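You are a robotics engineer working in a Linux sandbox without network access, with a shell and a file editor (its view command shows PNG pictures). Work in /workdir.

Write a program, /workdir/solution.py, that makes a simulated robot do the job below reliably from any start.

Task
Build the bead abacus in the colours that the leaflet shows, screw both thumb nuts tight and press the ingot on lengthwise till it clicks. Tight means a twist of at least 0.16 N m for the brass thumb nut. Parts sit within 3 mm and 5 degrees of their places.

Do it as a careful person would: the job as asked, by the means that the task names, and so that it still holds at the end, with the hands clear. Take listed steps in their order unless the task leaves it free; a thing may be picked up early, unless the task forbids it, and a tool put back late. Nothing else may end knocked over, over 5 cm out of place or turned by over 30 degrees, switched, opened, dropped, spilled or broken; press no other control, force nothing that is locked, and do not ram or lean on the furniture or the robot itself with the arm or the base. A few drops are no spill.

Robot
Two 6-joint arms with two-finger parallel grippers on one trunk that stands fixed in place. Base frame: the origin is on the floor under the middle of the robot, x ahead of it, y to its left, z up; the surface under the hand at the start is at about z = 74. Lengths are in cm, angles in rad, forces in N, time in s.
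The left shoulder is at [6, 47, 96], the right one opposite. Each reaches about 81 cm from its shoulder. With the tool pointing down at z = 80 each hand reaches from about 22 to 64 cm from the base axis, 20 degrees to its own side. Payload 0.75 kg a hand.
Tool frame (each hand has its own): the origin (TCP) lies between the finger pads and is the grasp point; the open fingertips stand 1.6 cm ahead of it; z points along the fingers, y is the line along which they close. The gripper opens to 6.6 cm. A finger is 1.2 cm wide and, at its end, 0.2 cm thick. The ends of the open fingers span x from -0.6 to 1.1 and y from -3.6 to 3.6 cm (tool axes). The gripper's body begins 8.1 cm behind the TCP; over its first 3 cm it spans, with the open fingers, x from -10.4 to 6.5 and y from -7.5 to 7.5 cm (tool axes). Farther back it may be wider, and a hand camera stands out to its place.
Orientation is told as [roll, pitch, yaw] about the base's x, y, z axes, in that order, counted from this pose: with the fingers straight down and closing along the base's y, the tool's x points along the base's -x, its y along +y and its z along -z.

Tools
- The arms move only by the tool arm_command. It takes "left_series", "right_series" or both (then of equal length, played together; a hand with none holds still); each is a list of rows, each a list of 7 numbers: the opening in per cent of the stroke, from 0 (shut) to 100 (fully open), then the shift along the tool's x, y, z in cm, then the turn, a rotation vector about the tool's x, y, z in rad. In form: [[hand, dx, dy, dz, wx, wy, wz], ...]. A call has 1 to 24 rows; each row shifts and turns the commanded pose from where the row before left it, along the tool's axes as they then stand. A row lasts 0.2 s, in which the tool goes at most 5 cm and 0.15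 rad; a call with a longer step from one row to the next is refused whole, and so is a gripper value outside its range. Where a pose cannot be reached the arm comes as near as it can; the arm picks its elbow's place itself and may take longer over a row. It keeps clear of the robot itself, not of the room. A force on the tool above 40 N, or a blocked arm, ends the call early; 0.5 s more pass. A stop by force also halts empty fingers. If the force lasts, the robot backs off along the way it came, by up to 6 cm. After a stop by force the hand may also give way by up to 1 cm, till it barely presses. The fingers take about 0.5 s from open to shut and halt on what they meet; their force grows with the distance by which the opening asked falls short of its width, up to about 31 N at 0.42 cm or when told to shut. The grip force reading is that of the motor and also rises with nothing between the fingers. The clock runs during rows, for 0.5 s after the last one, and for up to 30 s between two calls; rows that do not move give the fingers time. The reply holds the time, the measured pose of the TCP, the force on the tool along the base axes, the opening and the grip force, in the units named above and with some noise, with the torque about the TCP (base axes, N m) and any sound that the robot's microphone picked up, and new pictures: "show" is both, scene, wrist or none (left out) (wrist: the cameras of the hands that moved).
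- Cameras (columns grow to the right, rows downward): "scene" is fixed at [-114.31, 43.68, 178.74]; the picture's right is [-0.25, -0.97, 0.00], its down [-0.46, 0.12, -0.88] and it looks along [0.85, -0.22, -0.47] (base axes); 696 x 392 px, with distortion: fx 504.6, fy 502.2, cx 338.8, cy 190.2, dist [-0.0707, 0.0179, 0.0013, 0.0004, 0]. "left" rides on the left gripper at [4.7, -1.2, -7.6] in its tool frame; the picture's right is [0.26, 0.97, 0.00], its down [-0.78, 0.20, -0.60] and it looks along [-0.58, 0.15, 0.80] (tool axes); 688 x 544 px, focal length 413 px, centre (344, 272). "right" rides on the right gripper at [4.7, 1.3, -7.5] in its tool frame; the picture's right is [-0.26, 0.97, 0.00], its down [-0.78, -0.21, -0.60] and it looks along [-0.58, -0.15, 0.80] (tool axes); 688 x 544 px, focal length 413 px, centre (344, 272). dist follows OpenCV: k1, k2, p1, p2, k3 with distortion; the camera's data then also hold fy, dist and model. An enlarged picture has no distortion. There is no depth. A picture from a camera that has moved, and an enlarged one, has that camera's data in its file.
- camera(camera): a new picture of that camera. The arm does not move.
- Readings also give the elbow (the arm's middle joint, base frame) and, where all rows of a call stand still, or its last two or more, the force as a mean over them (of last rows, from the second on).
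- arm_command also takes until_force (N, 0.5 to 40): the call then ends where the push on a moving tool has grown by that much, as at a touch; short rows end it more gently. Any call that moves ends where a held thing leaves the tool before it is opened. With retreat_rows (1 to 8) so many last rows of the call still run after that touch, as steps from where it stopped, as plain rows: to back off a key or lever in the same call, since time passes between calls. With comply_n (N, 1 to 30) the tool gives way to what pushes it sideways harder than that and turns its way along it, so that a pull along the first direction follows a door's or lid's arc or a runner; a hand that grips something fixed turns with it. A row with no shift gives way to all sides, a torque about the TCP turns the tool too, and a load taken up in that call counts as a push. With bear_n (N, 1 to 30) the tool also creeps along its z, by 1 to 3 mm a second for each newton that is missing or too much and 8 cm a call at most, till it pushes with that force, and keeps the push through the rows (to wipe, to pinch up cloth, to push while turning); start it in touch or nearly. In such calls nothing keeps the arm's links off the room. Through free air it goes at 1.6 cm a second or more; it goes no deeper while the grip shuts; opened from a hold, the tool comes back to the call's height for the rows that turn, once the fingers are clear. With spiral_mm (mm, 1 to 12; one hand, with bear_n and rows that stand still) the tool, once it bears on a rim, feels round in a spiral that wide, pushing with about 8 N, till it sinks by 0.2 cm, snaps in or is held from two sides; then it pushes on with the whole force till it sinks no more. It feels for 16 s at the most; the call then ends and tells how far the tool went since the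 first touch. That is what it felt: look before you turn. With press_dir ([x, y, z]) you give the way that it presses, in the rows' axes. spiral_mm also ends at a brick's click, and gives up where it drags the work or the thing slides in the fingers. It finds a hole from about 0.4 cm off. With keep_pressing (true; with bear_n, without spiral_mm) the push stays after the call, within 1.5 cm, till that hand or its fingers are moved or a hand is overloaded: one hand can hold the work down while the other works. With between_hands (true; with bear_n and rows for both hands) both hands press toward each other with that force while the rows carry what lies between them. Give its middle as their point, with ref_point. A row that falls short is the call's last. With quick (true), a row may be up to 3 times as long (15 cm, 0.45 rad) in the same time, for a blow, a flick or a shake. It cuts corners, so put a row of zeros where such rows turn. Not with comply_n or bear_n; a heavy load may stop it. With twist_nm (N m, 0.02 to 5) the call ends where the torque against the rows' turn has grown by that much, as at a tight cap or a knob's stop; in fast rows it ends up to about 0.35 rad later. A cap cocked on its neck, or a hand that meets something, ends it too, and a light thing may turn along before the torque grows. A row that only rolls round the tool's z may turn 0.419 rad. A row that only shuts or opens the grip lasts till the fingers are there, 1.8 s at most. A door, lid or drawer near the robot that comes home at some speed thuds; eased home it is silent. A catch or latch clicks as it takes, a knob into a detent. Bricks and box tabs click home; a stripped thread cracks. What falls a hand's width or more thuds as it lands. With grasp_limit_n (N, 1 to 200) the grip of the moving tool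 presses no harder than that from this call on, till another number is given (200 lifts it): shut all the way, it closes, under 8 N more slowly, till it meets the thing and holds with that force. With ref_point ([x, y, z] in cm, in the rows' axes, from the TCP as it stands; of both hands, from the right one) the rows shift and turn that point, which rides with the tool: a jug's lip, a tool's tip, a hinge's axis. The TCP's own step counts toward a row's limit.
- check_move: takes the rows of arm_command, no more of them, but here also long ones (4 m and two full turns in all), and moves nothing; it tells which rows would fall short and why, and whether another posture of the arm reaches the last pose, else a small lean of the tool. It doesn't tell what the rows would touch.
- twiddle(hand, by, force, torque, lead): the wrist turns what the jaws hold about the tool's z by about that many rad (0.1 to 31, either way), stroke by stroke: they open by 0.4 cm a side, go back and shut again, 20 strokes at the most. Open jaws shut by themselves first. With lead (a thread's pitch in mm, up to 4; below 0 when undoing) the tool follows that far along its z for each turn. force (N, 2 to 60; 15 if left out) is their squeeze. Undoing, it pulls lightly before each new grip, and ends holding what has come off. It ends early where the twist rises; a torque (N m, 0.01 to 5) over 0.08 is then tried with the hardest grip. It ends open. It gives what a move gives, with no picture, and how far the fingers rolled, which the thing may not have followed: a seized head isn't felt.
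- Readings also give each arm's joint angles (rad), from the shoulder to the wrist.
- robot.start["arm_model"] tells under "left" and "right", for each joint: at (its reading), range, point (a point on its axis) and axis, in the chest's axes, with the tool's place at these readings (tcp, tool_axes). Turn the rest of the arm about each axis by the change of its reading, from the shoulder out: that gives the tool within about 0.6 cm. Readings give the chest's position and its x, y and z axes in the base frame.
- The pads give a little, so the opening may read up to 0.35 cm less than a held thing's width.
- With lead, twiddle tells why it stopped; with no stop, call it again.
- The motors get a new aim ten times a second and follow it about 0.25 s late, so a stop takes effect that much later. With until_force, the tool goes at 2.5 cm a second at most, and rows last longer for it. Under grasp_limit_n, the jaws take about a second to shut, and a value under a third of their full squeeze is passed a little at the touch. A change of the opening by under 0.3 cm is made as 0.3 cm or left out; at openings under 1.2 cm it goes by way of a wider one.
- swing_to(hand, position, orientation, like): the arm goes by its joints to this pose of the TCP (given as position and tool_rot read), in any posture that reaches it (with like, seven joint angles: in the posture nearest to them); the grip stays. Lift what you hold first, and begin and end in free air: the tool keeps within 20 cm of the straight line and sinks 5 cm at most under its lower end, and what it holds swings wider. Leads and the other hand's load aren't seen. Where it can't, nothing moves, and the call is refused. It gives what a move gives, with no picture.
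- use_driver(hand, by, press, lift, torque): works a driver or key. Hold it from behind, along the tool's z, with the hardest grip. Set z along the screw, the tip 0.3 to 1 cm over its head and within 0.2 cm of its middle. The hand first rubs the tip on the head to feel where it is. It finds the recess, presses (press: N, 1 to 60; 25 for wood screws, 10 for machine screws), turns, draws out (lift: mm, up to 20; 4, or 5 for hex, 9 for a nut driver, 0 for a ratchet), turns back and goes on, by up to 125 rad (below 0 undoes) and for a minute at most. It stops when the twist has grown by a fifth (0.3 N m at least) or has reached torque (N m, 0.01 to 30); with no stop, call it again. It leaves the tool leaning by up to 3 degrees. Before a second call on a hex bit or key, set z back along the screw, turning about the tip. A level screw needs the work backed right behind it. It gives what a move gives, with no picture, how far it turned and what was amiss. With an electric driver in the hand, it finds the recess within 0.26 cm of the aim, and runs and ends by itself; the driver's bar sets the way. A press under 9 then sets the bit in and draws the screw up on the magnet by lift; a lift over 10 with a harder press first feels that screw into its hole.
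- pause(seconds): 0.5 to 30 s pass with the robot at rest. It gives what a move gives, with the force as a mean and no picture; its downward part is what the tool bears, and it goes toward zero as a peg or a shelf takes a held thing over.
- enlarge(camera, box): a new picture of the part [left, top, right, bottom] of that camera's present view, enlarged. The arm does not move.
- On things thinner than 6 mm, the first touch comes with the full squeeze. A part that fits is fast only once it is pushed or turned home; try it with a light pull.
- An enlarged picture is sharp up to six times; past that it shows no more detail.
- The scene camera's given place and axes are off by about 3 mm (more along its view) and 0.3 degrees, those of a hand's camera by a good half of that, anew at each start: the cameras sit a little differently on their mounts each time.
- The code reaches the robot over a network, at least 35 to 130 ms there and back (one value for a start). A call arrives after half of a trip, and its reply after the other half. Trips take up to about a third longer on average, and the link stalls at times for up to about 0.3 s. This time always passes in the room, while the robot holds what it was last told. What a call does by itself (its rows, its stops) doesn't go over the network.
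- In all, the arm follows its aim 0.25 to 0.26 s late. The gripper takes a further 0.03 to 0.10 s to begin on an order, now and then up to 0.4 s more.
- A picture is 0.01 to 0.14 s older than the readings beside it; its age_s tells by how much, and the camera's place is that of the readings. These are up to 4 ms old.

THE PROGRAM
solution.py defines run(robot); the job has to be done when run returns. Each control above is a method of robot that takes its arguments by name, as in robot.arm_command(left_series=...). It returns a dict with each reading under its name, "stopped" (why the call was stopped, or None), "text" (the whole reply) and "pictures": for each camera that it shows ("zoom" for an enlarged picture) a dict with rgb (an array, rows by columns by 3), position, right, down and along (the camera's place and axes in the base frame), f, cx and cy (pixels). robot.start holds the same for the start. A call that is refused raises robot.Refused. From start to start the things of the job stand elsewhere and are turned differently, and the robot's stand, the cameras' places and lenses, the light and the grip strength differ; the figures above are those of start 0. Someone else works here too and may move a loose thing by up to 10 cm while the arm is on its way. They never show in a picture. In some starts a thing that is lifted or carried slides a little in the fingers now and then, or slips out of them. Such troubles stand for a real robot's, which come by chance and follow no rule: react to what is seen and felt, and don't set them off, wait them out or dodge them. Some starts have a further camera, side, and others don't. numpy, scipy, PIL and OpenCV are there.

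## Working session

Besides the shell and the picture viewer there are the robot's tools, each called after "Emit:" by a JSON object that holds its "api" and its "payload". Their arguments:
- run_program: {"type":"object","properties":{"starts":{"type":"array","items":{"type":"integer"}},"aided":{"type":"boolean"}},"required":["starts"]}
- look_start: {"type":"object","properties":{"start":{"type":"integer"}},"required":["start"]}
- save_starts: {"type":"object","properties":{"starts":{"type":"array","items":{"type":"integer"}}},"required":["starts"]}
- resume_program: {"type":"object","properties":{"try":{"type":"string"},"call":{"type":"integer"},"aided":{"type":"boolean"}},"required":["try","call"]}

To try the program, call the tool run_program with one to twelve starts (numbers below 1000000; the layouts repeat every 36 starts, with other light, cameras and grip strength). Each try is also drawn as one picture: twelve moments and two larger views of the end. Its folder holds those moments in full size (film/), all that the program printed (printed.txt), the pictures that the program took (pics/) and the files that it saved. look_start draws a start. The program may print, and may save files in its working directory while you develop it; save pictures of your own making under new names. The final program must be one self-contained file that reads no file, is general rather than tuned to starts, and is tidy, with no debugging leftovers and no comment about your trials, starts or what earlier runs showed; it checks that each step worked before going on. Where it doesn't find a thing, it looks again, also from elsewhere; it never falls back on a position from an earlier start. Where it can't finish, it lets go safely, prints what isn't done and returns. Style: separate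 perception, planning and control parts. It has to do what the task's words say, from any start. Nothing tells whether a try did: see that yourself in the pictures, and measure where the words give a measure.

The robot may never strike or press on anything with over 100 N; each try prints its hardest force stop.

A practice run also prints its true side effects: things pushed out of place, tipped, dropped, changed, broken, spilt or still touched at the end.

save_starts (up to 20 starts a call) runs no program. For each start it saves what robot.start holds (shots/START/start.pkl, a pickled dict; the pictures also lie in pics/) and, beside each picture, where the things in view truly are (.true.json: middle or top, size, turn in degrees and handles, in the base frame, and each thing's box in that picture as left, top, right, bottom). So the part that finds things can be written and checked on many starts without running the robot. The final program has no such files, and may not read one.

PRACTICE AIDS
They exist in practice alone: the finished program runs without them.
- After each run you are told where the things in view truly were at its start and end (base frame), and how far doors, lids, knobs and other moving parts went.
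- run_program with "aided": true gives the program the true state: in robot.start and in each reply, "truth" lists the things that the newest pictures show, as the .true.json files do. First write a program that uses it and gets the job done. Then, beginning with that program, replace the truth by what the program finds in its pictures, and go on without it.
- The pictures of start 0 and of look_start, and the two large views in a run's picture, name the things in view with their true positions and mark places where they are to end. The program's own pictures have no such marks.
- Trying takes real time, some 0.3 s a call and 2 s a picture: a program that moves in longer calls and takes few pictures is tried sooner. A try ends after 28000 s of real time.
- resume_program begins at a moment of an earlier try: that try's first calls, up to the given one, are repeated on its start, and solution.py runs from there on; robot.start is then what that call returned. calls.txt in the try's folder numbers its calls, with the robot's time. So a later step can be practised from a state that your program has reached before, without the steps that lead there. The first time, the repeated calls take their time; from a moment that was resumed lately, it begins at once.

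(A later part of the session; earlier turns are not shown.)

```bash
cd /workdir && cat src/d_view.py src/e_finding.py src/f_scene.py
```

```text
# ---------------------------------------------------------------- perception: pictures


def camera_frame(picture):
    left, _, right = np.linalg.svd(np.stack([picture[k] for k in ("right", "down", "along")], 1))
    return pose(picture["position"], left @ right)


class Camera:
    """The lens that took a picture, set in a given pose."""

    def __init__(self, picture, frame, blockers=()):
        self.focal = picture["f"]
        self.centre = np.array([picture["cx"], picture["cy"]]) - 0.5
        self.size = np.array(picture["rgb"].shape[1::-1])
        self.frame = frame
        self.blockers = list(blockers)      # (shape, pose) of what stands in the way

    @property
    def eye(self):
        return self.frame[:3, 3]

    def project(self, points):
        local = (points - self.eye) @ self.frame[:3, :3]
        return local[..., :2] / np.maximum(local[..., 2:], 0.5) * self.focal + self.centre

    def inside(self, pixels, border=1):
        return ((pixels >= border) & (pixels < self.size - 1 - border)).all(-1)

    def hidden(self, points, bodies, margin=0.1):
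        result = np.zeros(len(points), bool)
        for shape, T in bodies:
            back = inv(T)
            eye, local = apply(back, self.eye), apply(back, points)
            for solid in shape.solids:
                result |= solid.hides(eye, local, margin)
        return result

    def silhouette(self, bodies, grow=0):
        """The pixels that these bodies take up, grown or shrunk by so many."""
        mask = np.zeros(self.size[::-1], np.uint8)
        for shape, T in bodies:
            for solid in shape.solids:
                corners = self.project(apply(T, solid.corners)).round().astype(np.int32)
                cv2.fillConvexPoly(mask, cv2.convexHull(corners), 1)
        change = cv2.dilate if grow > 0 else cv2.erode
        return change(mask, np.ones((2 * abs(grow) + 1,) * 2, np.uint8)) > 0


class View(Camera):
    """A picture with the pose of the camera that took it."""

    def __init__(self, picture, frame, blockers=()):
        super().__init__(picture, frame, blockers)
        self.rgb = cv2.GaussianBlur(picture["rgb"].astype(np.float32), (0, 0), 0.8)

    def sample(self, image, pixels):
        """Image values at a two-dimensional array of pixel positions."""
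        return cv2.remap(image, pixels.astype(np.float32), None, cv2.INTER_LINEAR,
                         borderMode=cv2.BORDER_REPLICATE)

    @cached_property
    def open(self):
        return ~self.silhouette(self.blockers, 6)

    @cached_property
    def tint(self):
        """Log red over green, blue over green, and green, less those of the table nearby."""
        red, green, blue = np.moveaxis(np.log(self.rgb + 4), -1, 0)
        colour = np.dstack([red - green, blue - green, green])
        coarse, usable = np.ascontiguousarray(colour[4::8, 4::8]), self.open[4::8, 4::8]
        teal = usable & (coarse[..., 0] < -0.1) & (coarse[..., 2] > 3.3)
        table = np.median(coarse[teal], 0) if teal.sum() > 30 else np.float32([-0.24, -0.05, 4.7])
        for blur, tolerance in ((8, [0.15, 0.1, 0.6]), (3, [0.1, 0.07, 0.3])):
            weight = (usable & (np.abs(coarse - table) < tolerance).all(-1)).astype(np.float32)
            table = ((cv2.GaussianBlur(coarse * weight[..., None], (0, 0), blur) + 0.02 * table)
                     / (cv2.GaussianBlur(weight, (0, 0), blur)[..., None] + 0.02))
        return (colour - cv2.resize(table, tuple(self.size))).astype(np.float16)

    @cached_property
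    def bare(self):
        """The pixels that show nothing but table, in light or in shadow."""
        tint = np.maximum(self.tint, [-np.inf, -np.inf, 0]).astype(np.float32)
        return norm(tint / np.float32([0.12, 0.1, 0.27]), axis=-1) < 1.15


def trace(view, corners, spacing):
    """Evenly spaced points on a closed line, with the line's normals in the picture."""
    pixels = view.project(corners)
    step = np.roll(pixels, -1, 0) - pixels
    length = norm(step, axis=1) + 1e-9
    reach = np.append(0, np.cumsum(length))
    count = int(np.clip(reach[-1] / spacing, 12, 400))
    along = (np.arange(count) + 0.5) * reach[-1] / count
    k = np.searchsorted(reach, along) - 1
    share = (along - reach[k]) / length[k]
    depth = np.maximum((corners - view.eye) @ view.frame[:3, 2], 0.5)
    share = share * depth[k] / (share * depth[k] + (1 - share) * np.roll(depth, -1)[k])
    points = corners[k] + share[:, None] * (np.roll(corners, -1, 0) - corners)[k]
    return points, (step[:, ::-1] * [1, -1] / length[:, None])[k]


def visible_edges(view, shape, T, blockers=(), spacing=4):
    """Points on the edges of a shape that the view should show, and their normals."""
    lines = [(apply(T, rim), None) for rim in shape.rims]
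    for solid in shape.solids:
        corners = apply(T, solid.corners)
        hull = cv2.convexHull(view.project(corners).astype(np.float32), returnPoints=False)
        lines.append((corners[hull.ravel()], solid))
    traces = [trace(view, corners, spacing) for corners, _ in lines]
    points, normals = (np.vstack(column) for column in zip(*traces))
    owner = np.concatenate([[i] * len(t[0]) for i, t in enumerate(traces)])
    keep = view.inside(view.project(points), 4)
    points, normals, owner = points[keep], normals[keep], owner[keep]
    hidden = view.hidden(points, view.blockers + list(blockers))
    back = inv(T)
    eye, local = apply(back, view.eye), apply(back, points)
    for i, (_, solid) in enumerate(lines):
        if solid is not None and len(shape.solids) > 1:
            hidden |= (owner != i) & solid.hides(eye, local)
    return points[~hidden], normals[~hidden]


def find_edges(view, pixels, normals, spread):
    """Along each normal: how far off the likeliest edge lies, and its contrast."""
    offsets = np.arange(-np.ceil(2.5 * spread) - 1.5, np.ceil(2.5 * spread) + 1.6, 0.5)
    places = pixels[:, None] + normals[:, None] * offsets[:, None]
    side = normals[:, None, ::-1] * [1, -1]
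    profile = sum(view.sample(view.rgb, places + shift * side) for shift in (-1.5, 0, 1.5)) / 3
    step = profile[:, 2:] - profile[:, :-2]
    step -= 0.5 * step.mean(-1, keepdims=True)
    contrast = norm(step, axis=-1) / (profile.mean((1, 2))[:, None] + 25)
    before, peak, after = contrast[:, :-2], contrast[:, 1:-1], contrast[:, 2:]
    offsets = offsets[2:-2]
    peak = peak * ((peak >= before) & (peak >= after))
    best = (np.sqrt(peak) * np.exp(-0.25 * (offsets / spread) ** 2)).argmax(1)
    before, peak, after = (a[np.arange(len(best)), best] for a in (before, peak, after))
    bend = np.minimum(before - 2 * peak + after, -1e-6)
    return offsets[best] + np.clip(0.25 * (before - after) / bend, -0.25, 0.25), peak


@dataclass
class Fit:
    pose: np.ndarray
    support: float = 0.0        # share of the expected edges that were found in place
    count: int = 0              # how many edge points were in view


def fit_pose(view, shape, expected, freedom, start=None, blockers=(), spread=5.0, axes=np.eye(3)):
    """Moves a shape till its edges lie on those of the picture.

    `freedom` gives the likely error of `expected`: three shifts and three turns, along `axes`.
    """
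    T = expected if start is None else start
    axes = np.kron(np.eye(2), axes)
    stiffness = axes / np.maximum(freedom, 1e-4) ** 2 @ axes.T
    for spread in np.append(np.geomspace(max(spread, 1.2), 1.2, 5), [1.0, 1.0]):
        points, normals = visible_edges(view, shape, T, blockers)
        if len(points) < 10:
            return Fit(T)
        pixels = view.project(points)
        miss, contrast = find_edges(view, pixels, normals, spread)
        arm = points - T[:3, 3]
        motions = [np.broadcast_to(axis, arm.shape) for axis in np.eye(3)]
        motions += [np.cross(axis, arm) for axis in np.eye(3)]
        slope = np.stack([((view.project(points + 1e-4 * motion) - pixels) * normals).sum(1) / 1e-4
                          for motion in motions], 1)
        drift = np.append(T[:3, 3] - expected[:3, 3],
                          rotation_vector(T[:3, :3] @ expected[:3, :3].T))
        trust = 0.3 * contrast**2 / (contrast**2 + 0.04**2)
        step = np.zeros(6)
        for _ in range(4):
            weight = trust / (1 + ((miss - slope @ step) / spread) ** 2) ** 2
            step = np.linalg.solve((slope.T * weight) @ slope + stiffness,
                                   (slope.T * weight) @ miss - stiffness @ drift)
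        T = pose(T[:3, 3] + step[:3], rotation(step[3:]) @ T[:3, :3])
    found = (np.abs(miss - slope @ step) < 1.3) & (contrast > 0.03)
    return Fit(T, found.mean(), len(found))
# ---------------------------------------------------------------- perception: finding parts

TINTS = {"red": ((2.2, 0.18, -1.7), (1.2, 0.04, -0.9)),         # from matt to glaring
         "green": ((-0.38, -0.16, 0.44), (-0.16, -0.07, 0.33)),
         "white": ((0.35, -0.03, 0.62), (0.16, 0.05, 0.25)),
         "yellow": ((0.52, -2.2, 0.38), (0.24, -0.55, 0.28)),
         "nut": ((0.52, -1.25, -0.65), (0.37, -0.8, -0.6)),
         "ingot": ((0.66, -2.5, -0.1), (0.63, -1.1, -0.17)),
         "beam": ((0.52, -0.38, 0.38), (0.2, -0.19, 0.35)),
         "rail": ((0.85, -0.22, -0.55), (0.31, 0.0, 0.15)),
         "table": ((-0.1, 0.03, -1.2), (0.0, 0.0, 0.1))}


@dataclass(eq=False)
class Part:
    kind: str
    pose: np.ndarray

    @property
    def body(self):
        return SHAPES[self.kind], self.pose

    @property
    def xy(self):
        return self.pose[:2, 3]

    @property
    def middle(self):
        return apply(self.pose, UP * SIZE[self.kind][2] / 2)

    @property
    def outline(self):
        """Points close together on its footprint."""
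        length, width, _ = SIZE[self.kind]
        local = grid(np.linspace(-length / 2, length / 2, int(length) + 1),
                     np.linspace(-width / 2, width / 2, int(width) + 1), [0.0])
        return apply(self.pose, local)[:, :2]

    def gap(self, xy):
        return outline_gap(xy, self.pose, SIZE[self.kind], corner_of(self.kind))


def on_table(shift, turn=0.0):
    """The freedom of something that lies flat."""
    return np.array([shift, shift, 0, 0, 0, turn])


def tint_gaps(tints, kinds):
    """How far each tint lies from the range of each of these materials."""
    scale = np.array([0.07, 0.08, 0.2])
    matt, glaring = (np.array([TINTS[kind][end] for kind in kinds]) / scale for end in (0, 1))
    off, span = np.asarray(tints)[..., None, :] / scale - matt, glaring - matt
    share = np.clip((off * span).sum(-1) / (span**2).sum(-1), 0, 1)
    return norm(off - share[..., None] * span, axis=-1)


def material(views, body, kinds=tuple(TINTS)):
    """Which material shows where the body should be; None if that can't be seen."""
    tints = np.vstack([view.tint[view.silhouette([body], -2) & view.open] for view in views])
    if len(tints) < 30:
        return None
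    return kinds[tint_gaps(np.median(tints.astype(float), 0), kinds).argmin()]


class Plan:
    """Views laid over one another on one level, as if seen from straight above."""
    CELL = 0.3
    XY = np.stack(np.meshgrid(np.arange(10, 88, CELL), np.arange(-72, 72, CELL), indexing="ij"), -1)

    def __init__(self, views, z, tall=()):
        points = np.dstack([self.XY, np.full(self.XY.shape[:2], z)])
        seen, bare = np.zeros((2, *self.XY.shape[:2]))
        for view in views:
            pixels = view.project(points)
            steep = norm(self.XY - view.eye[:2], axis=-1) < 1.4 * (view.eye[2] - z)
            unhidden = np.uint8(view.open & ~view.silhouette(tall, 3))
            shown = steep & view.inside(pixels) & (view.sample(unhidden, pixels) > 0)
            seen += shown
            bare += shown * view.sample(np.float32(view.bare), pixels)
        self.bare = bare > 0.3 * seen
        self.covered = (seen > 0) & ~self.bare

    @classmethod
    def cell(cls, xy):
        index = np.rint((np.asarray(xy) - cls.XY[0, 0]) / cls.CELL).astype(int)
        return tuple(np.moveaxis(np.clip(index, 0, np.subtract(cls.XY.shape[:2], 1)), -1, 0))

    @classmethod
    def distance_to(cls, cells):
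        return cv2.distanceTransform(np.uint8(~cells), cv2.DIST_L2, 5) * cls.CELL

    def search(self, size, yaws, least, corner=0.0):
        """Places (x, y, yaw) where that outline is covered with bare table round it, best first."""
        steps = np.arange(-(reach := int((norm(size[:2]) / 2 + 1.5) / self.CELL)), reach + 1)
        patch = np.stack(np.meshgrid(steps, steps, indexing="ij"), -1) * self.CELL
        evidence = np.float32(self.covered) - self.bare
        best, best_yaw = np.full((2, *evidence.shape), -2.0)
        for yaw in yaws:
            gap = outline_gap(patch, upright(0, 0, 0, yaw), size, corner)
            inner, band = gap < -0.3, (gap > 0.6) & (gap < 1.3)
            score = cv2.filter2D(evidence, -1, inner / inner.sum() - band / band.sum(),
                                 borderType=cv2.BORDER_CONSTANT)
            score = cv2.GaussianBlur(score, (0, 0), 0.8)
            best_yaw[score > best] = yaw
            best = np.maximum(best, score)
        places = []
        while best.max() > least and len(places) < 40:
            peak = np.unravel_index(best.argmax(), best.shape)
            places.append((*self.XY[peak], best_yaw[peak]))
            taken = upright(*self.XY[peak], 0, best_yaw[peak])
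            best[outline_gap(self.XY, taken, size, corner) < 0.9] = -2
        return places


def spot_small_parts(view, table):
    """The beads, nuts and ingots that one view shows."""
    parts = []
    for x, y, _ in Plan([view], table + 0.9).search((2.4, 2.4), [0.0], 1.1, corner=1.2):
        kind = material([view], (SHAPES["nut"], upright(x, y, table - 0.2)))
        if kind in SMALL:
            yaws = np.arange(4) * np.pi / 4 if kind == "ingot" else [0.0]
            fits = [fit_pose(view, SHAPES[kind], upright(x, y, table, yaw),
                             on_table(0.5, 0.5 * (kind == "ingot")), spread=3) for yaw in yaws]
            fit = max(fits, key=lambda fit: fit.support)
            if fit.support > 0.55:
                parts.append(Part(kind, fit.pose))
    return parts


def camera_mount(pictures, told_mount):
    """The camera's true place on the gripper, from where it sees the open fingers."""
    freedom = np.array([0.1, 0.1, 0.15, 0.003, 0.003, 0.003])
    fits = [fit_pose(View(picture, told_mount), finger_shape(FULL_OPENING), np.eye(4), freedom,
                     spread=14) for picture in pictures]
    good = np.array([fit.pose for fit in fits if fit.support > max(f.support for f in fits) - 0.05])
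    turn = np.median(rotation_vector(good[:, :3, :3]), 0)
    return inv(pose(np.median(good[:, :3, 3], 0), rotation(turn))) @ told_mount


def calibrate(shots, table):
    """Joint offsets for which all the pictures agree on where the small parts lie.

    A shot is (arm model, camera mount, joint readings, view). Returns the offsets by arm
    model, or None if the pictures have too little in common.
    """
    models = list(dict.fromkeys(shot[0] for shot in shots))
    seen = [(i, part) for i, shot in enumerate(shots) for part in spot_small_parts(shot[3], table)]
    if len(seen) < 20:
        return None
    source, kinds = np.array([i for i, _ in seen]), np.array([part.kind for _, part in seen])
    rays = np.array([apply(inv(shots[i][3].frame), part.middle) for i, part in seen])
    levels = np.array([part.middle[2] for _, part in seen])
    first, second = np.nonzero((kinds[:, None] == kinds) & (source[:, None] < source))
    noise = np.hypot(*norm(rays, axis=1)[[first, second]]) / 250
    likely = np.tile(rad([1.0, 1.0, 1.0, 2.5, 1.0, 2.5]), len(models))

    def gaps(offsets):
        by_model = dict(zip(models, offsets.reshape(-1, 6)))
        frames = np.array([model.forward(q + by_model[model]) @ mount
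                           for model, mount, q, _ in shots])[source]
        ways = np.einsum("nij,nj->ni", frames[:, :3, :3], rays)
        spots = frames[:, :2, 3] + ways[:, :2] * ((levels - frames[:, 2, 3]) / ways[:, 2])[:, None]
        return spots[first] - spots[second]

    offsets = np.zeros(len(likely))
    for scale in np.geomspace(3.0, 0.4, 16):
        miss = gaps(offsets)
        slope = np.stack([(gaps(offsets + step) - miss).ravel() / 1e-5
                          for step in 1e-5 * np.eye(len(offsets))], 1)
        match = np.exp(-0.5 * (miss**2).sum(1) / scale**2)
        weight = np.repeat(match / (noise**2 + (scale - 0.4) ** 2) / 3, 2)
        offsets -= np.linalg.solve((slope.T * weight) @ slope + np.diag(likely**-2),
                                   (slope.T * weight) @ miss.ravel() + offsets / likely**2)
    matched = np.concatenate([source[first[match > 0.3]], source[second[match > 0.3]]])
    if min(sum(shots[i][0] is model for i in matched) for model in models) < 25:
        return None
    return dict(zip(models, offsets.reshape(-1, 6)))
# ---------------------------------------------------------------- perception: the leaflet

# Where on the sheet the bead steps show the middle one of their three new beads.
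BEAD_STEPS = np.array([[-5.05, 21.6], [5.05, 22.05], [15.2, 22.55], [-15.15, 14.1], [5.05, 15.4]])
NEXT_ROD = np.array([1.27, -0.18])


def on_sheet(leaflet, places):
    return apply(leaflet @ SHEET, np.insert(places, 2, 0.0, axis=-1))


def find_leaflet(views, table):
    """The stand of the sheet for which the views show paper inside its edge and none outside."""
    places = grid(np.arange(-24, 24.1, 2), np.arange(-3, 34, 2))
    gap = outline_gap(places, upright(0, SHEET_SIZE[1] / 2, 0), SHEET_SIZE)
    places, wanted = places[gap > -3.5], -np.sign(gap[gap > -3.5])
    papers = []
    for view in views:
        red, blue, light = np.moveaxis(view.tint, -1, 0)
        paper = (np.abs(red - 0.25) < 0.2) & (np.abs(blue) < 0.15) & (light > -0.15)
        papers.append(np.pad((np.float32(paper) - 0.35) * view.open, 1))
    stands = grid(np.arange(44, 84, 3), np.arange(-39, 40, 3), rad(np.arange(-130, -49, 10)))
    for step in (1.0, 0.35, 0.0):
        frames = pose(np.insert(stands[:, :2], 2, table, axis=1), about(2, stands[:, 2]))
        points = on_sheet(frames, places)
        score = sum(view.sample(paper, view.project(points) + 1) @ wanted
                    for view, paper in zip(views, papers))
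        stands = stands[score.argmax()] + step * grid(*[np.arange(-3, 4)] * 3) * [1, 1, rad(3)]
    return frames[score.argmax()] if score.max() > 40 else None


def read_leaflet(views, leaflet):
    """The colours of the five rows of beads from the bottom up; None if one can't be read.

    The rows are the same from either side, so both outer beads vote on one colour.
    """
    patch = grid(np.linspace(-0.25, 0.25, 5), np.linspace(-0.12, 0.2, 4))
    votes = np.zeros((len(BEAD_STEPS), 2, len(COLOURS)))
    for view in views:
        fit = fit_pose(view, SHEET_SHAPE, leaflet, np.array([0.5, 0.5, 0.2, 0.01, 0.01, 0.02]), spread=8)
        if fit.support < 0.6 or fit.count < 100:
            continue
        for (row, step), rod in product(enumerate(BEAD_STEPS), (-1, 0, 1)):
            centres = np.array([step + rod * NEXT_ROD, step + [-3.9, 0]])
            pixels = view.project(on_sheet(fit.pose, centres[:, None] + patch))
            if view.inside(pixels).all() and view.sample(np.uint8(view.open), pixels).all():
                bead, paper = np.log(view.sample(view.rgb, pixels) + 4).mean(1)
                red, green, blue = bead - paper
                lead = {"red": red - green - 0.1, "green": 2 * (green - red), "white": 0.17,
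                        "yellow": green - blue - 0.05}
                votes[row, abs(rod), COLOURS.index(max(lead, key=lead.get))] += 1
    if (votes.max(-1) <= votes.sum(-1) / 2).any():
        return None
    return [(COLOURS[outer], COLOURS[middle], COLOURS[outer]) for middle, outer in votes.argmax(-1)]


# ---------------------------------------------------------------- perception: the whole table


def best_fit(views, shape, expected, freedom):
    fits = [fit_pose(view, shape, expected, freedom) for view in views]
    return max(fits, key=lambda fit: fit.support**3 * fit.count)


def find_foot(views, table):
    for x, y, yaw in Plan(views, table + 2.2).search(FOOT_SIZE, rad(np.arange(0, 180, 4)), 1.2):
        fit = best_fit(views, SHAPES["foot"], upright(x, y, table, yaw), on_table(0.5, 0.04))
        if fit.support > 0.5:
            return Part("foot", fit.pose)
    return None


def find_bars(views, table, tall):
    bars = {}
    for x, y, yaw in Plan(views, table + 1.2, tall).search((20, 2.8), rad(np.arange(0, 180, 3)), 1.2):
        guess = upright(x, y, table, yaw)
        kind = material(views, (SHAPES["beam"], guess))
        if kind in BARS and kind not in bars:
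            fit = best_fit(views, SHAPES[kind], guess, on_table(0.5, 0.04))
            if fit.support > 0.6:
                bars[kind] = Part(kind, fit.pose)
    return list(bars.values())


def find_small_parts(views, table, plan, bars):
    """Merges what the views show singly, and drops what another view shows to be bare table."""
    sightings = [part for view in views for part in spot_small_parts(view, table)]
    parts = []
    while sightings:
        group = max(([other for other in sightings if norm(other.xy - part.xy) < 1.0]
                     for part in sightings), key=len)
        sightings = [part for part in sightings if part not in group]
        kind = Counter(part.kind for part in group).most_common(1)[0][0]
        group = [part for part in group if part.kind == kind]
        xy = np.median([part.xy for part in group], 0)
        yaw = np.angle(sum(np.exp(2j * yaw_of(part.pose)) for part in group)) / 2
        apart = all(other.gap(xy) > 0.7 for other in parts + bars)
        if apart and plan.covered[Plan.cell(xy + circle(0.6, 0)[:, :2])].mean() > 0.7:
            parts.append(Part(kind, upright(*xy, table, yaw)))
    return parts


class Scene:
    """What lies where on the table, from a round of views."""

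    def __init__(self, views, table, leaflet, foot, mounted):
        self.table, self.leaflet, self.foot = table, leaflet, foot
        self.mounted = mounted              # parts on the foot, with poses in its frame
        tall = [foot.body, (Shape([LEAFLET]), leaflet), *self.mounted_bodies()]
        plan = Plan(views, table + 0.9, tall)
        bars = find_bars(views, table, tall)
        self.parts = bars + find_small_parts(views, table, plan, bars)
        self._map_the_rest(plan)

    def mounted_bodies(self, but=()):
        return [(SHAPES[part.kind], self.foot.pose @ part.pose)
                for part in self.mounted if part not in but]

    def _map_the_rest(self, plan):
        """Distance maps: to the table's edge, and to small and large things that aren't ours."""
        def opened(cells, width):
            disc = cv2.getStructuringElement(cv2.MORPH_ELLIPSE, (int(width / Plan.CELL) | 1,) * 2)
            return cv2.morphologyEx(np.uint8(cells), cv2.MORPH_OPEN, disc) > 0

        pieces, _ = ndimage.label(opened(plan.bare, 2.0))
        top = pieces == np.bincount(pieces.ravel())[1:].argmax() + 1
        top = cv2.fillConvexPoly(np.uint8(top), cv2.convexHull(cv2.findNonZero(np.uint8(top))), 1) > 0
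        strange = plan.covered & top
        for part in [self.foot, *self.parts]:
            strange &= part.gap(Plan.XY) > 1.0
        self.to_edge = Plan.distance_to(~top)
        self.to_clutter = {3.0: Plan.distance_to(opened(strange, 1.2)),     # by likely height
                           14.0: Plan.distance_to(opened(strange, 4.0))}
```

```bash
cd /workdir && cat src/g_planning.py src/h_arm.py
```

```text
# ---------------------------------------------------------------- planning: room to move


def hand_balls(sign, opening):
    """Balls (x, y, z, radius) that enclose a hand with a little to spare, in its tool frame."""
    balls = [(x, y, -9.3, 2.2) for x in (-1.9, 1.9) for y in np.linspace(-6.1, 6.1, 6)]
    balls += [(5.3, -1.3 * sign, -8.4, 2.2), (4.0, 0, -11.5, 2.6)]
    balls += [(x, 0, -12.6, 3.5) for x in (-9, -6, -3)] + [(0, 0, z, 4.2) for z in (-13.5, -17, -20)]
    for z in (1.3, 0.6, -0.3, -1.4, -2.8, -4.4, -6.2):
        half_width, half_thick = 0.7 + 0.28 * (1.6 - z), 0.12 + 0.17 * (1.6 - z)
        balls += [(i * (half_width - half_thick), j * (opening / 2 + half_thick), z, half_thick + 0.15)
                  for i in (-1, 0, 1) for j in (-1, 1)]
    return np.array(balls)


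def part_balls(kind, held):
    """The same for a part with the pose `held` in the tool frame."""
    length, width, height = SIZE[kind]
    radius = min(width / 2, 1.5)
    centres = grid(*(np.linspace(radius - size / 2, size / 2 - radius, int(size / 2))
                     for size in (length, width)), [height / 2])
    if kind == "foot":
        centres = np.vstack([centres, grid(RODS + POSTS, [0], [5, 8, 11, 14, 16.5])])
    return np.insert(apply(held, centres), 3, radius, axis=1)


class Room:
    """What an arm has to keep clear of: upright prisms, the leaflet and strange things."""
    OWN_BODY = [(upright(0, 0, 0), (34.6, 130, 83.5), 0.0),
                (upright(6, 47, 0), (17, 17, 100), 8.5), (upright(6, -47, 0), (17, 17, 100), 8.5)]

    def __init__(self, scene, without=None, foot=None):
        self.scene = scene
        parts = [part for part in scene.parts if part is not without]
        self.prisms = list(self.OWN_BODY)
        if without is not scene.foot:
            foot = scene.foot.pose if foot is None else foot
            parts += [Part("foot", foot)] + [Part(p.kind, foot @ p.pose) for p in scene.mounted]
            pins = [(x, 0.3, top) for x, top in PIN_TOP.items()]
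            pins += [(x, *step) for x in POSTS for step in ((1.05, BEAM_SEAT), (0.62, RAIL_SEAT))]
            self.prisms += [(foot @ upright(x, 0, 0), (2 * radius, 2 * radius, top), radius)
                            for x, radius, top in pins]
        self.prisms += [(part.pose, SIZE[part.kind], corner_of(part.kind)) for part in parts]

    def clearance(self, model, q, balls, over_table=False):
        """The least gap, up to 3 cm, that the hand and forearm leave at each row of angles."""
        elbow, wrist, tool = model.links(q)
        forearm = wrist[:, None] + np.linspace(0.15, 0.75, 4)[:, None] * (elbow - wrist)[:, None]
        points = np.concatenate([apply(tool, balls[:, :3]), forearm], 1)
        radii = np.append(balls[:, 3], [4.0] * 4)
        gap = (apply(inv(self.scene.leaflet), points) @ LEAFLET.planes[:, :3].T
               + LEAFLET.planes[:, 3]).max(-1) - 0.7
        height = points[..., 2] - self.scene.table
        cells = Plan.cell(points[..., :2])
        for top, distance in self.scene.to_clutter.items():
            gap = np.minimum(gap, np.hypot(distance[cells], np.maximum(height - top, 0)))
        if over_table:
            gap = np.minimum(gap, height)
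        for T, size, corner in self.prisms:
            above = points[..., 2] - T[2, 3] - size[2]
            near = above < radii + 3
            aside = outline_gap(points[near][:, :2], T, size, corner)
            gap[near] = np.minimum(gap[near], np.hypot(np.maximum(aside, 0), np.maximum(above[near], 0)))
        return np.minimum((gap - radii).min(1), 3.0)

    def strain(self, model, tools, balls, want=1.2):
        """A cost for each series of tool poses: endless if one is out of reach or collides."""
        q = model.inverse(tools)
        cost = np.full(tools.shape[:-3], np.inf)
        usable = model.comfortable(q).all(-1)
        if usable.any():
            q = q[usable]
            gap = self.clearance(model, q.reshape(-1, 6), balls).reshape(q.shape[:2]).min(1)
            awkward = ((q[..., 3] / 0.8) ** 2 + (q[..., 5] / 2.6) ** 4
                       + 10 * np.maximum(0.95 - q[..., 2], 0) ** 2
                       + 5 * np.maximum(0.7 - q[..., 4], 0) ** 2).max(1)
            cost[usable] = np.where(gap > 0, awkward + 4 * np.maximum(1 - gap / want, 0) ** 2, np.inf)
        return cost

    def route(self, model, start, goal, balls):
        """The shortest clear way by a few via points, as joint angles; None if there is none."""
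        def drawn_back(q, heights, pulls):
            T = model.forward(q)
            inward = np.append((model.shoulder - T[:3, 3])[:2], 0)
            shifts = [UP * (z - T[2, 3]) + inward / norm(inward) * pull
                      for z, pull in product(heights, pulls) if z > T[2, 3] + 1]
            found = model.inverse(shifted(T, np.reshape(shifts, (-1, 3))))
            return [[via] for via in found if model.comfortable(via) and abs(via[5] - q[5]) < 1]

        def length(way):
            return sum(np.abs((b - a) * [50, 50, 35, 25, 25, 15]).max() + 4 for a, b in zip(way, way[1:]))

        def is_clear(a, b):
            key = a.tobytes() + b.tobytes()
            if key not in known:
                q = np.linspace(a, b, int(length([a, b]) / 1.5))
                places = model.forward(q)[:, :3, 3]
                allowed = [gap - 0.3 + 0.15 * norm(places - end, axis=1) for gap, end in ends]
                need = np.minimum(np.minimum(*allowed), 2.0)
                known[key] = (self.clearance(model, q, balls, True) >= need).all()
            return known[key]

        both = np.array([start, goal])
        ends = list(zip(self.clearance(model, both, balls, True), model.forward(both)[:, :3, 3]))
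        heights, known = self.scene.table + np.array([8, 14, 21, 25, 30]), {}
        first, last = ([[]] + drawn_back(q, heights, (0, 5, 12)) for q in both)
        middle = [[]] + drawn_back((start + goal) / 2, heights[2:], (0, 10, 20))
        ways = [[start, *a, *b, *c, goal] for a, b, c in product(first, middle, last)]
        for way in sorted(ways, key=length):
            if all(is_clear(a, b) for a, b in zip(way, way[1:])):
                return way[1:]
        return None


# ---------------------------------------------------------------- planning: grasps and moves

TURNS = rad(np.arange(0, 360, 15))
LOOK_BACK = 6.0                 # how far the hand stands back from a part to look at it
FINGER_ROOM = 1.4               # how much wider than a part the fingers open round it


def grip_width(kind):
    return 0.56 if kind == "foot" else SIZE[kind][1] - 0.1


def holds(kind, for_fitting):
    """The ways to hold a part, as its poses in the tool frame, with a cost for each.

    Just to move a part, the hand may lean more and grip it off its middle or askew.
    """
    height, tips = {"nut": (0.9, 0.4), "ingot": (1.5, 0.5), "foot": (15.6, 14.5)}.get(kind, (0.9, 0.25))
    if for_fitting:
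        tilts = {"nut": (0,), "beam": (0,), "rail": (0, 10), "ingot": (0, 10, 20)}.get(kind, (-15, 0, 10, 20, 30))
        offsets, skews = (0,), (0,)
    else:
        tilts = (-35, -25, -15, 0, 10, 20, 28, 35, 42, 50)
        offsets = (-7.5, -4, 0, 4, 7.5) if kind in BARS else (0,)
        skews = {"beam": (-18, 0, 18), "rail": (-18, 0, 18), "ingot": (-20, 0, 20, 90),
                 "foot": range(0, 180, 15)}.get(kind, (0,))
    tilt, offset, skew = grid(rad(tilts), offsets, rad(skews)).T
    R = tool_axes(skew, tilt)
    along = (tips + 1.6 * np.cos(tilt) + 0.6 * np.abs(np.sin(tilt)) - height) / np.cos(tilt)
    tools = pose(np.outer(offset, [1, 0, 0]) + UP * height - along[:, None] * R[:, :, 2], R)
    liked = rad(15) if kind in COLOURS else 0.0
    return inv(tools), ((tilt - liked) / 0.5) ** 2 + (offset / 4) ** 2 + 5.0 * (skew != 0) * (kind != "foot")


def tool_poses(kind, T, held):
    """The tool's poses with a part at T: by hold, and by the turns that leave the part alike."""
    turns = TURNS if kind in ROUND else np.array([0, np.pi])
    return T @ pose(R=about(2, turns)) @ inv(held)[:, None]


def backed_off(tool, distance):
    return shifted(tool, -distance * tool[..., :3, 2])


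def tip_of(slot):
    """The height in the foot of the first pin that a part meets on the way to this place."""
    return PIN_TOP[slot.pose[0, 3]]


def release_height(slot):
    """The height in the foot at which a part's underside is when it is left to itself."""
    seat = slot.pose[2, 3]
    return {"beam": seat + 0.15, "rail": seat + 0.15, "ingot": seat,
            "nut": tip_of(slot) - 0.2}.get(slot.kind, tip_of(slot) - 1.4)


def cheapest(tools, cost):
    """For each hold the best turn: its tool pose and its cost."""
    best = cost.argmin(1)
    return tools[np.arange(len(best)), best], cost.min(1)


@dataclass
class Task:
    """Pick a part with this tool pose, then fit it in `slot` or set it down at `goal`."""
    cost: float
    arm: object
    part: Part
    tool: np.ndarray
    slot: Part = None
    goal: np.ndarray = None


class Planner:
    def __init__(self, arms, scene):
        self.arms, self.scene = arms, scene
        self.sited = bool(scene.mounted)

    def picks(self, arm, part, held, room):
        tools = tool_poses(part.kind, part.pose, held)
        way = [backed_off(tools, d) for d in (0, 1.5, 3.5, LOOK_BACK)] + [shifted(tools, 4 * UP)]
        balls = hand_balls(arm.sign, grip_width(part.kind) + FINGER_ROOM)
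        return cheapest(tools, room.strain(arm.model, np.stack(way, -3), balls))

    def fittings(self, arm, slot, held, foot):
        """Tool poses with the part's underside level with the pin's tip, and their costs."""
        tools = tool_poses(slot.kind, foot @ upright(slot.pose[0, 3], 0, tip_of(slot)), held)
        way = [shifted(tools, UP * dz) for dz in (1.3, release_height(slot) - tip_of(slot))]
        balls = hand_balls(arm.sign, grip_width(slot.kind) + 0.7)
        room = Room(self.scene, foot=foot)
        return cheapest(tools, room.strain(arm.model, np.stack(way, -3), balls, want=0.7))

    def set_downs(self, arm, part, goal, held):
        return self.picks(arm, Part(part.kind, goal), held, Room(self.scene, without=part))

    def plan_fitting(self, slots, parts, busy=None):
        """The easiest way to put one of the parts straight into one of the slots."""
        tasks = []
        for arm, kind in product(self.arms, {slot.kind for slot in slots}):
            held, cost = holds(kind, for_fitting=True)
            ends = [(slot, self.fittings(arm, slot, held, self.scene.foot.pose)[1])
                    for slot in slots if slot.kind == kind]
            for part in (part for part in parts if part.kind == kind):
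                tools, start = self.picks(arm, part, held, Room(self.scene, without=part))
                for slot, end in ends:
                    total = cost + start + end + 2.0 * (arm is not busy)
                    tasks.append(Task(total.min(), arm, part, tools[total.argmin()], slot=slot))
        return min((task for task in tasks if task.cost < np.inf), key=lambda t: t.cost, default=None)

    def plan_carry(self, part, goals, is_useful=lambda goal: True):
        """A way to carry a part to one of the first goals that are any use."""
        held, cost = holds(part.kind, for_fitting=False)
        room = Room(self.scene, without=None if part is self.scene.foot else part)
        starts = {arm: self.picks(arm, part, held, room) for arm in self.arms}
        tasks = []
        for goal in goals:
            for arm, (tools, start) in starts.items():
                usable = np.flatnonzero(start < np.inf)
                if len(usable) and norm(goal[:2, 3] - arm.model.shoulder[:2]) < 74:
                    total = (cost + start)[usable] + self.set_downs(arm, part, goal, held[usable])[1]
                    if total.min() < np.inf and is_useful(goal):
                        tasks.append(Task(total.min(), arm, part, tools[usable[total.argmin()]], goal=goal))
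            if len(tasks) >= 8:
                break
        return min(tasks, key=lambda task: task.cost, default=None)

    def fitters(self, slot, foot):
        """The arms that can fill a slot with the foot at this pose, each with its cost per hold."""
        held, cost = holds(slot.kind, for_fitting=True)
        costs = {arm: cost + self.fittings(arm, slot, held, foot)[1] for arm in self.arms}
        return {arm: cost for arm, cost in costs.items() if cost.min() < np.inf}

    def spots(self, part, arms, foot, away_from=()):
        """Free poses on the table within easy reach of one of the arms, nearest first."""
        scene = self.scene
        yaws = [0.0] if part.kind in ROUND else TURNS[:12:2]
        x, y, yaw = grid(np.arange(24, 56, 2.0), np.arange(-50, 51, 2.0), yaws).T
        poses = pose(np.stack([x, y, np.full_like(x, scene.table)], 1), about(2, yaw))
        points = apply(poses, np.insert(Part(part.kind, np.eye(4)).outline, 2, 0, axis=1))[..., :2]
        reach = np.min([norm(poses[:, :2, 3] - arm.model.shoulder[:2], axis=1) for arm in arms], 0)
        gaps = [other.gap(points) - 2.0 for other in scene.parts if other is not part]
        gaps += [other.gap(points) - 5.0 for other in away_from]
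        if part is not scene.foot:
            gaps += [Part("foot", T).gap(points) - 4.0 for T in (foot, scene.foot.pose)]
        gaps += [distance[Plan.cell(points)] - 3.0 for distance in (scene.to_edge, *scene.to_clutter.values())]
        gaps += [-apply(inv(scene.leaflet), np.insert(points, 2, 0, axis=-1))[..., 1] - 5.0]
        free = (np.min(gaps, (0, 2)) > 0) & (reach > 27) & (reach < 57)
        cost = norm(poses[:, :2, 3] - part.xy, axis=1) + 0.8 * np.abs(reach - 42)
        return poses[free][cost[free].argsort()][:300]

    def plan_nearer(self, part, slots, foot):
        """A carry after which the part can go straight into one of the slots."""
        ends = {}
        for slot in slots:
            for arm, cost in self.fitters(slot, foot).items():
                ends[arm] = np.minimum(cost, ends.get(arm, np.inf))
        if not ends:
            return None
        held, room = holds(part.kind, for_fitting=True)[0], Room(self.scene, part, foot)

        def is_useful(goal):
            return any((self.picks(arm, Part(part.kind, goal), held, room)[1] + cost).min() < 7
                       for arm, cost in ends.items())

        return self.plan_carry(part, self.spots(part, ends, foot), is_useful)

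    def serves(self, foot, slots, both_arms):
        """Whether the slots can be filled there, by one arm or (but for the nuts) by either."""
        slots = {(slot.kind if slot.kind not in COLOURS else "", slot.pose[0, 3]): slot for slot in slots}
        return all(len(self.fitters(slot, foot)) > (both_arms and slot.kind != "nut")
                   for slot in slots.values())

    def can_pick(self, part, foot):
        held, cost = holds(part.kind, for_fitting=False)
        room = Room(self.scene, part, foot)
        return any((cost + self.picks(arm, part, held, room)[1]).min() < 9 for arm in self.arms)

    def in_the_way(self, site):
        """The parts that lie on a site, and those that the foot would box in there."""
        under, boxed_in = [], []
        for part in self.scene.parts:
            gap = Part("foot", site).gap(part.outline).min()
            if gap < 1.5:
                under.append(part)
            elif gap < 12 and not self.can_pick(part, site):
                boxed_in.append(part)
        return under, boxed_in

    def choose_site(self, slots):
        """A pose for the foot between the arms, where little has to be cleared away."""
        def cost(site):
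            foot = Part("foot", site)
            crowd = sum(np.clip(1.3 - foot.gap(part.outline).min() / 5, 0, 1) for part in self.scene.parts)
            return crowd + ((site[0, 3] - 29) / 3) ** 2 + (site[1, 3] / 2.5) ** 2

        sites = [upright(x, y, self.scene.table, yaw)
                 for x, y, yaw in grid(np.arange(27, 39), [-2, 0, 2], rad([80, 90, 100]))]
        sites = [site for site in sites
                 if self.scene.to_edge[Plan.cell(Part("foot", site).outline)].min() > 2.0]
        for site in sorted(sites, key=cost):
            if self.serves(site, slots, both_arms=True) and all(
                    self.can_pick(part, self.scene.foot.pose) for part in self.in_the_way(site)[1]):
                return site
        return None

    def plan_siting(self, site, slots):
        """The next carry on the way to having the foot at the site."""
        foot = self.scene.foot
        under, boxed_in = self.in_the_way(site)
        for part in under + boxed_in:
            task = self.plan_nearer(part, [slot for slot in slots if slot.kind == part.kind], site)
            if task:
                return task
        task = None if under else self.plan_carry(foot, [site])
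        elsewhere = (spot for spot in self.spots(foot, self.arms, site, under)
                     if norm(spot[:2, 3] - foot.xy) > 4)
        return task or self.plan_carry(foot, elsewhere)

    def plan_supply(self, slots, busy):
        """Fit a part if one lies right; else bring one to where it does."""
        task = self.plan_fitting(slots, self.scene.parts, busy)
        for part in self.scene.parts:
            wanted = [slot for slot in slots if slot.kind == part.kind]
            task = task or self.plan_nearer(part, wanted, self.scene.foot.pose)
        return task

    def next_task(self, slots, all_slots, busy):
        """What to do next for the slots of this step; None if nothing can be done."""
        foot = self.scene.foot.pose
        if self.serves(foot, all_slots, both_arms=not self.sited):
            self.sited = self.sited or not any(self.in_the_way(foot))
            if self.sited and (task := self.plan_supply(slots, busy)):
                return task
        site = self.choose_site(all_slots)
        task = None if site is None else self.plan_siting(site, all_slots)
        self.sited = task is not None and task.goal is site
        return task or self.plan_supply(slots, busy)
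# ---------------------------------------------------------------- control: one arm


class Setback(Exception):
    """A step did not go as it should; it may be tried again after a fresh look."""


class Arm:
    """Drives one arm by its joints, allowing for their offsets, sag and friction."""
    PLAY = np.array([0.004, 0.012, 0.007, 0.0015, 0.002, 0.004])    # half the friction band
    LEARNING = np.array([0.7, 0.9, 0.7, 0.3, 0.3, 0.3])
    STIFFNESS = np.array([130.0, 260.0, 230.0, 60.0, 80.0, 15.0])   # N m per rad
    ROW_SHIFT, ROW_TURN = 4.4, 0.135

    def __init__(self, robot, side):
        self.robot, self.side = robot, side
        self.sign = 1 if side == "left" else -1
        self.model = Kinematics(robot.start, side)
        self.reply = robot.start
        self.offsets = np.zeros(6)          # true joint angles minus their readings
        self.sag = np.array([0.0, -0.018, -0.01, 0.0, 0.0, 0.0])
        self.command = self.reading + self.sag
        self.opening = FULL_OPENING
        self.told_mount = inv(self.told_pose) @ camera_frame(robot.start["pictures"][side])
        self.mount = self.told_mount        # the camera in the tool frame
        self.sounds = ""

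    @property
    def told_pose(self):
        R = Rotation.from_euler("xyz", self.reply[self.side + "_tool_rot"]).as_matrix()
        return pose(self.reply[self.side + "_position"], R @ DOWN)

    @property
    def reading(self):
        listed = np.array(self.reply[self.side + "_joint angles"])[Kinematics.JOINTS]
        return self._joints_at(self.told_pose, listed)

    def _joints_at(self, T, about_these):
        exact = self.model.inverse(T)
        return exact if np.all(np.abs(exact - about_these) < 0.05) else about_these

    @property
    def q(self):
        return self.reading + self.offsets

    @property
    def pose(self):
        return self.model.forward(self.q)

    @property
    def width(self):
        return self.reply[self.side + "_gripper_width"]

    @property
    def push(self):
        """How hard the tool is pushed upward."""
        return self.reply.get(self.side + "_mean force", self.reply[self.side + "_wrist_force"])[2]

    @property
    def twist(self):
        """The torque on the tool about the vertical."""
        return self.reply[self.side + "_moment"][2]

    def _call(self, name, **arguments):
        try:
            self.reply = getattr(self.robot, name)(**arguments)
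        except self.robot.Refused as refusal:
            raise Setback(f"the {self.side} arm refused a move: {refusal}") from None
        self.sounds += "".join(line for line in self.reply["text"].splitlines()
                               if line.startswith("heard"))
        if self.reply["stopped"]:
            self.command = self.reading
        return self.reply["stopped"]

    def _send(self, steps, **options):
        """Plays rows of [shift, turn]; returns why they were stopped, if they were."""
        percent = float(np.clip(100 * self.opening / FULL_OPENING, 0, 100))
        rows = [[percent, *map(float, step)] for step in steps]
        for first in range(0, len(rows), 24):
            stop = self._call("arm_command", **{self.side + "_series": rows[first:first + 24]},
                              **options)
            if stop:
                return stop
        return None

    def _steps(self, start, end, speed):
        """Rows that take the commanded joints evenly from start to end, easing in and out."""
        def between(shares):
            T = self.model.forward(start + np.outer(shares, end - start))
            step = inv(T[:-1]) @ T[1:]
            return np.hstack([step[:, :3, 3], rotation_vector(step[:, :3, :3])])

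        probe = between(np.linspace(0, 1, 17))
        rows = 16 / speed * max(norm(probe[:, :3], axis=1).max() / self.ROW_SHIFT,
                                norm(probe[:, 3:], axis=1).max() / self.ROW_TURN)
        sizes = [1.0] if rows < 0.4 else [0.5, *[1.0] * int(np.ceil(max(rows - 1.3, 0))), 0.55, 0.25]
        return list(between(np.append(0, np.cumsum(sizes)) / np.sum(sizes)))

    def _drive(self, commands, speed, rest=1):
        steps = []
        for command in commands:
            steps += self._steps(self.command, command, speed)
            self.command = command
        stop = self._send(steps + [np.zeros(6)] * rest)
        if stop:
            raise Setback(f"the {self.side} arm was stopped: {stop}")

    def follow(self, path, speed=1.0, rest=1):
        """Goes through joint angles in turn, and learns how far the arm trails its command."""
        before, commands = self.q, []
        previous, command = before, self.command
        for q in path:
            way = np.sign(q - previous) * (np.abs(q - previous) > 0.0015)
            command = np.where(way != 0, q - self.offsets + self.sag + self.PLAY * way, command)
            commands.append(command)
            before, previous = previous, q
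        self._drive(commands, speed, rest)
        if abs(self.push) < 5 or speed > 0.5:
            moved = (self.q - before) * way > 0.001
            surprise = np.where(moved, command - self.reading - self.PLAY * way - self.sag, 0.002 * way)
            self.sag = self.sag + np.where(moved, self.LEARNING, 1.0) * surprise

    def swing(self, q):
        """A move by the robot's own planner, which also puts the command beyond doubt."""
        command = q - self.offsets + self.sag
        T = self.model.forward(command)
        stop = self._call("swing_to", hand=self.side, position=T[:3, 3].tolist(),
                          orientation=Rotation.from_matrix(T[:3, :3] @ DOWN).as_euler("xyz").tolist(),
                          like=np.insert(command, 2, 0.0).tolist())
        if stop:
            raise Setback(f"the {self.side} arm was stopped: {stop}")
        self.command = command

    def snapshot(self):
        """A picture from this hand with the joint readings that belong to it."""
        picture = self.robot.camera(camera=self.side)["pictures"][self.side]
        return picture, self._joints_at(camera_frame(picture) @ inv(self.told_mount), self.reading)
```

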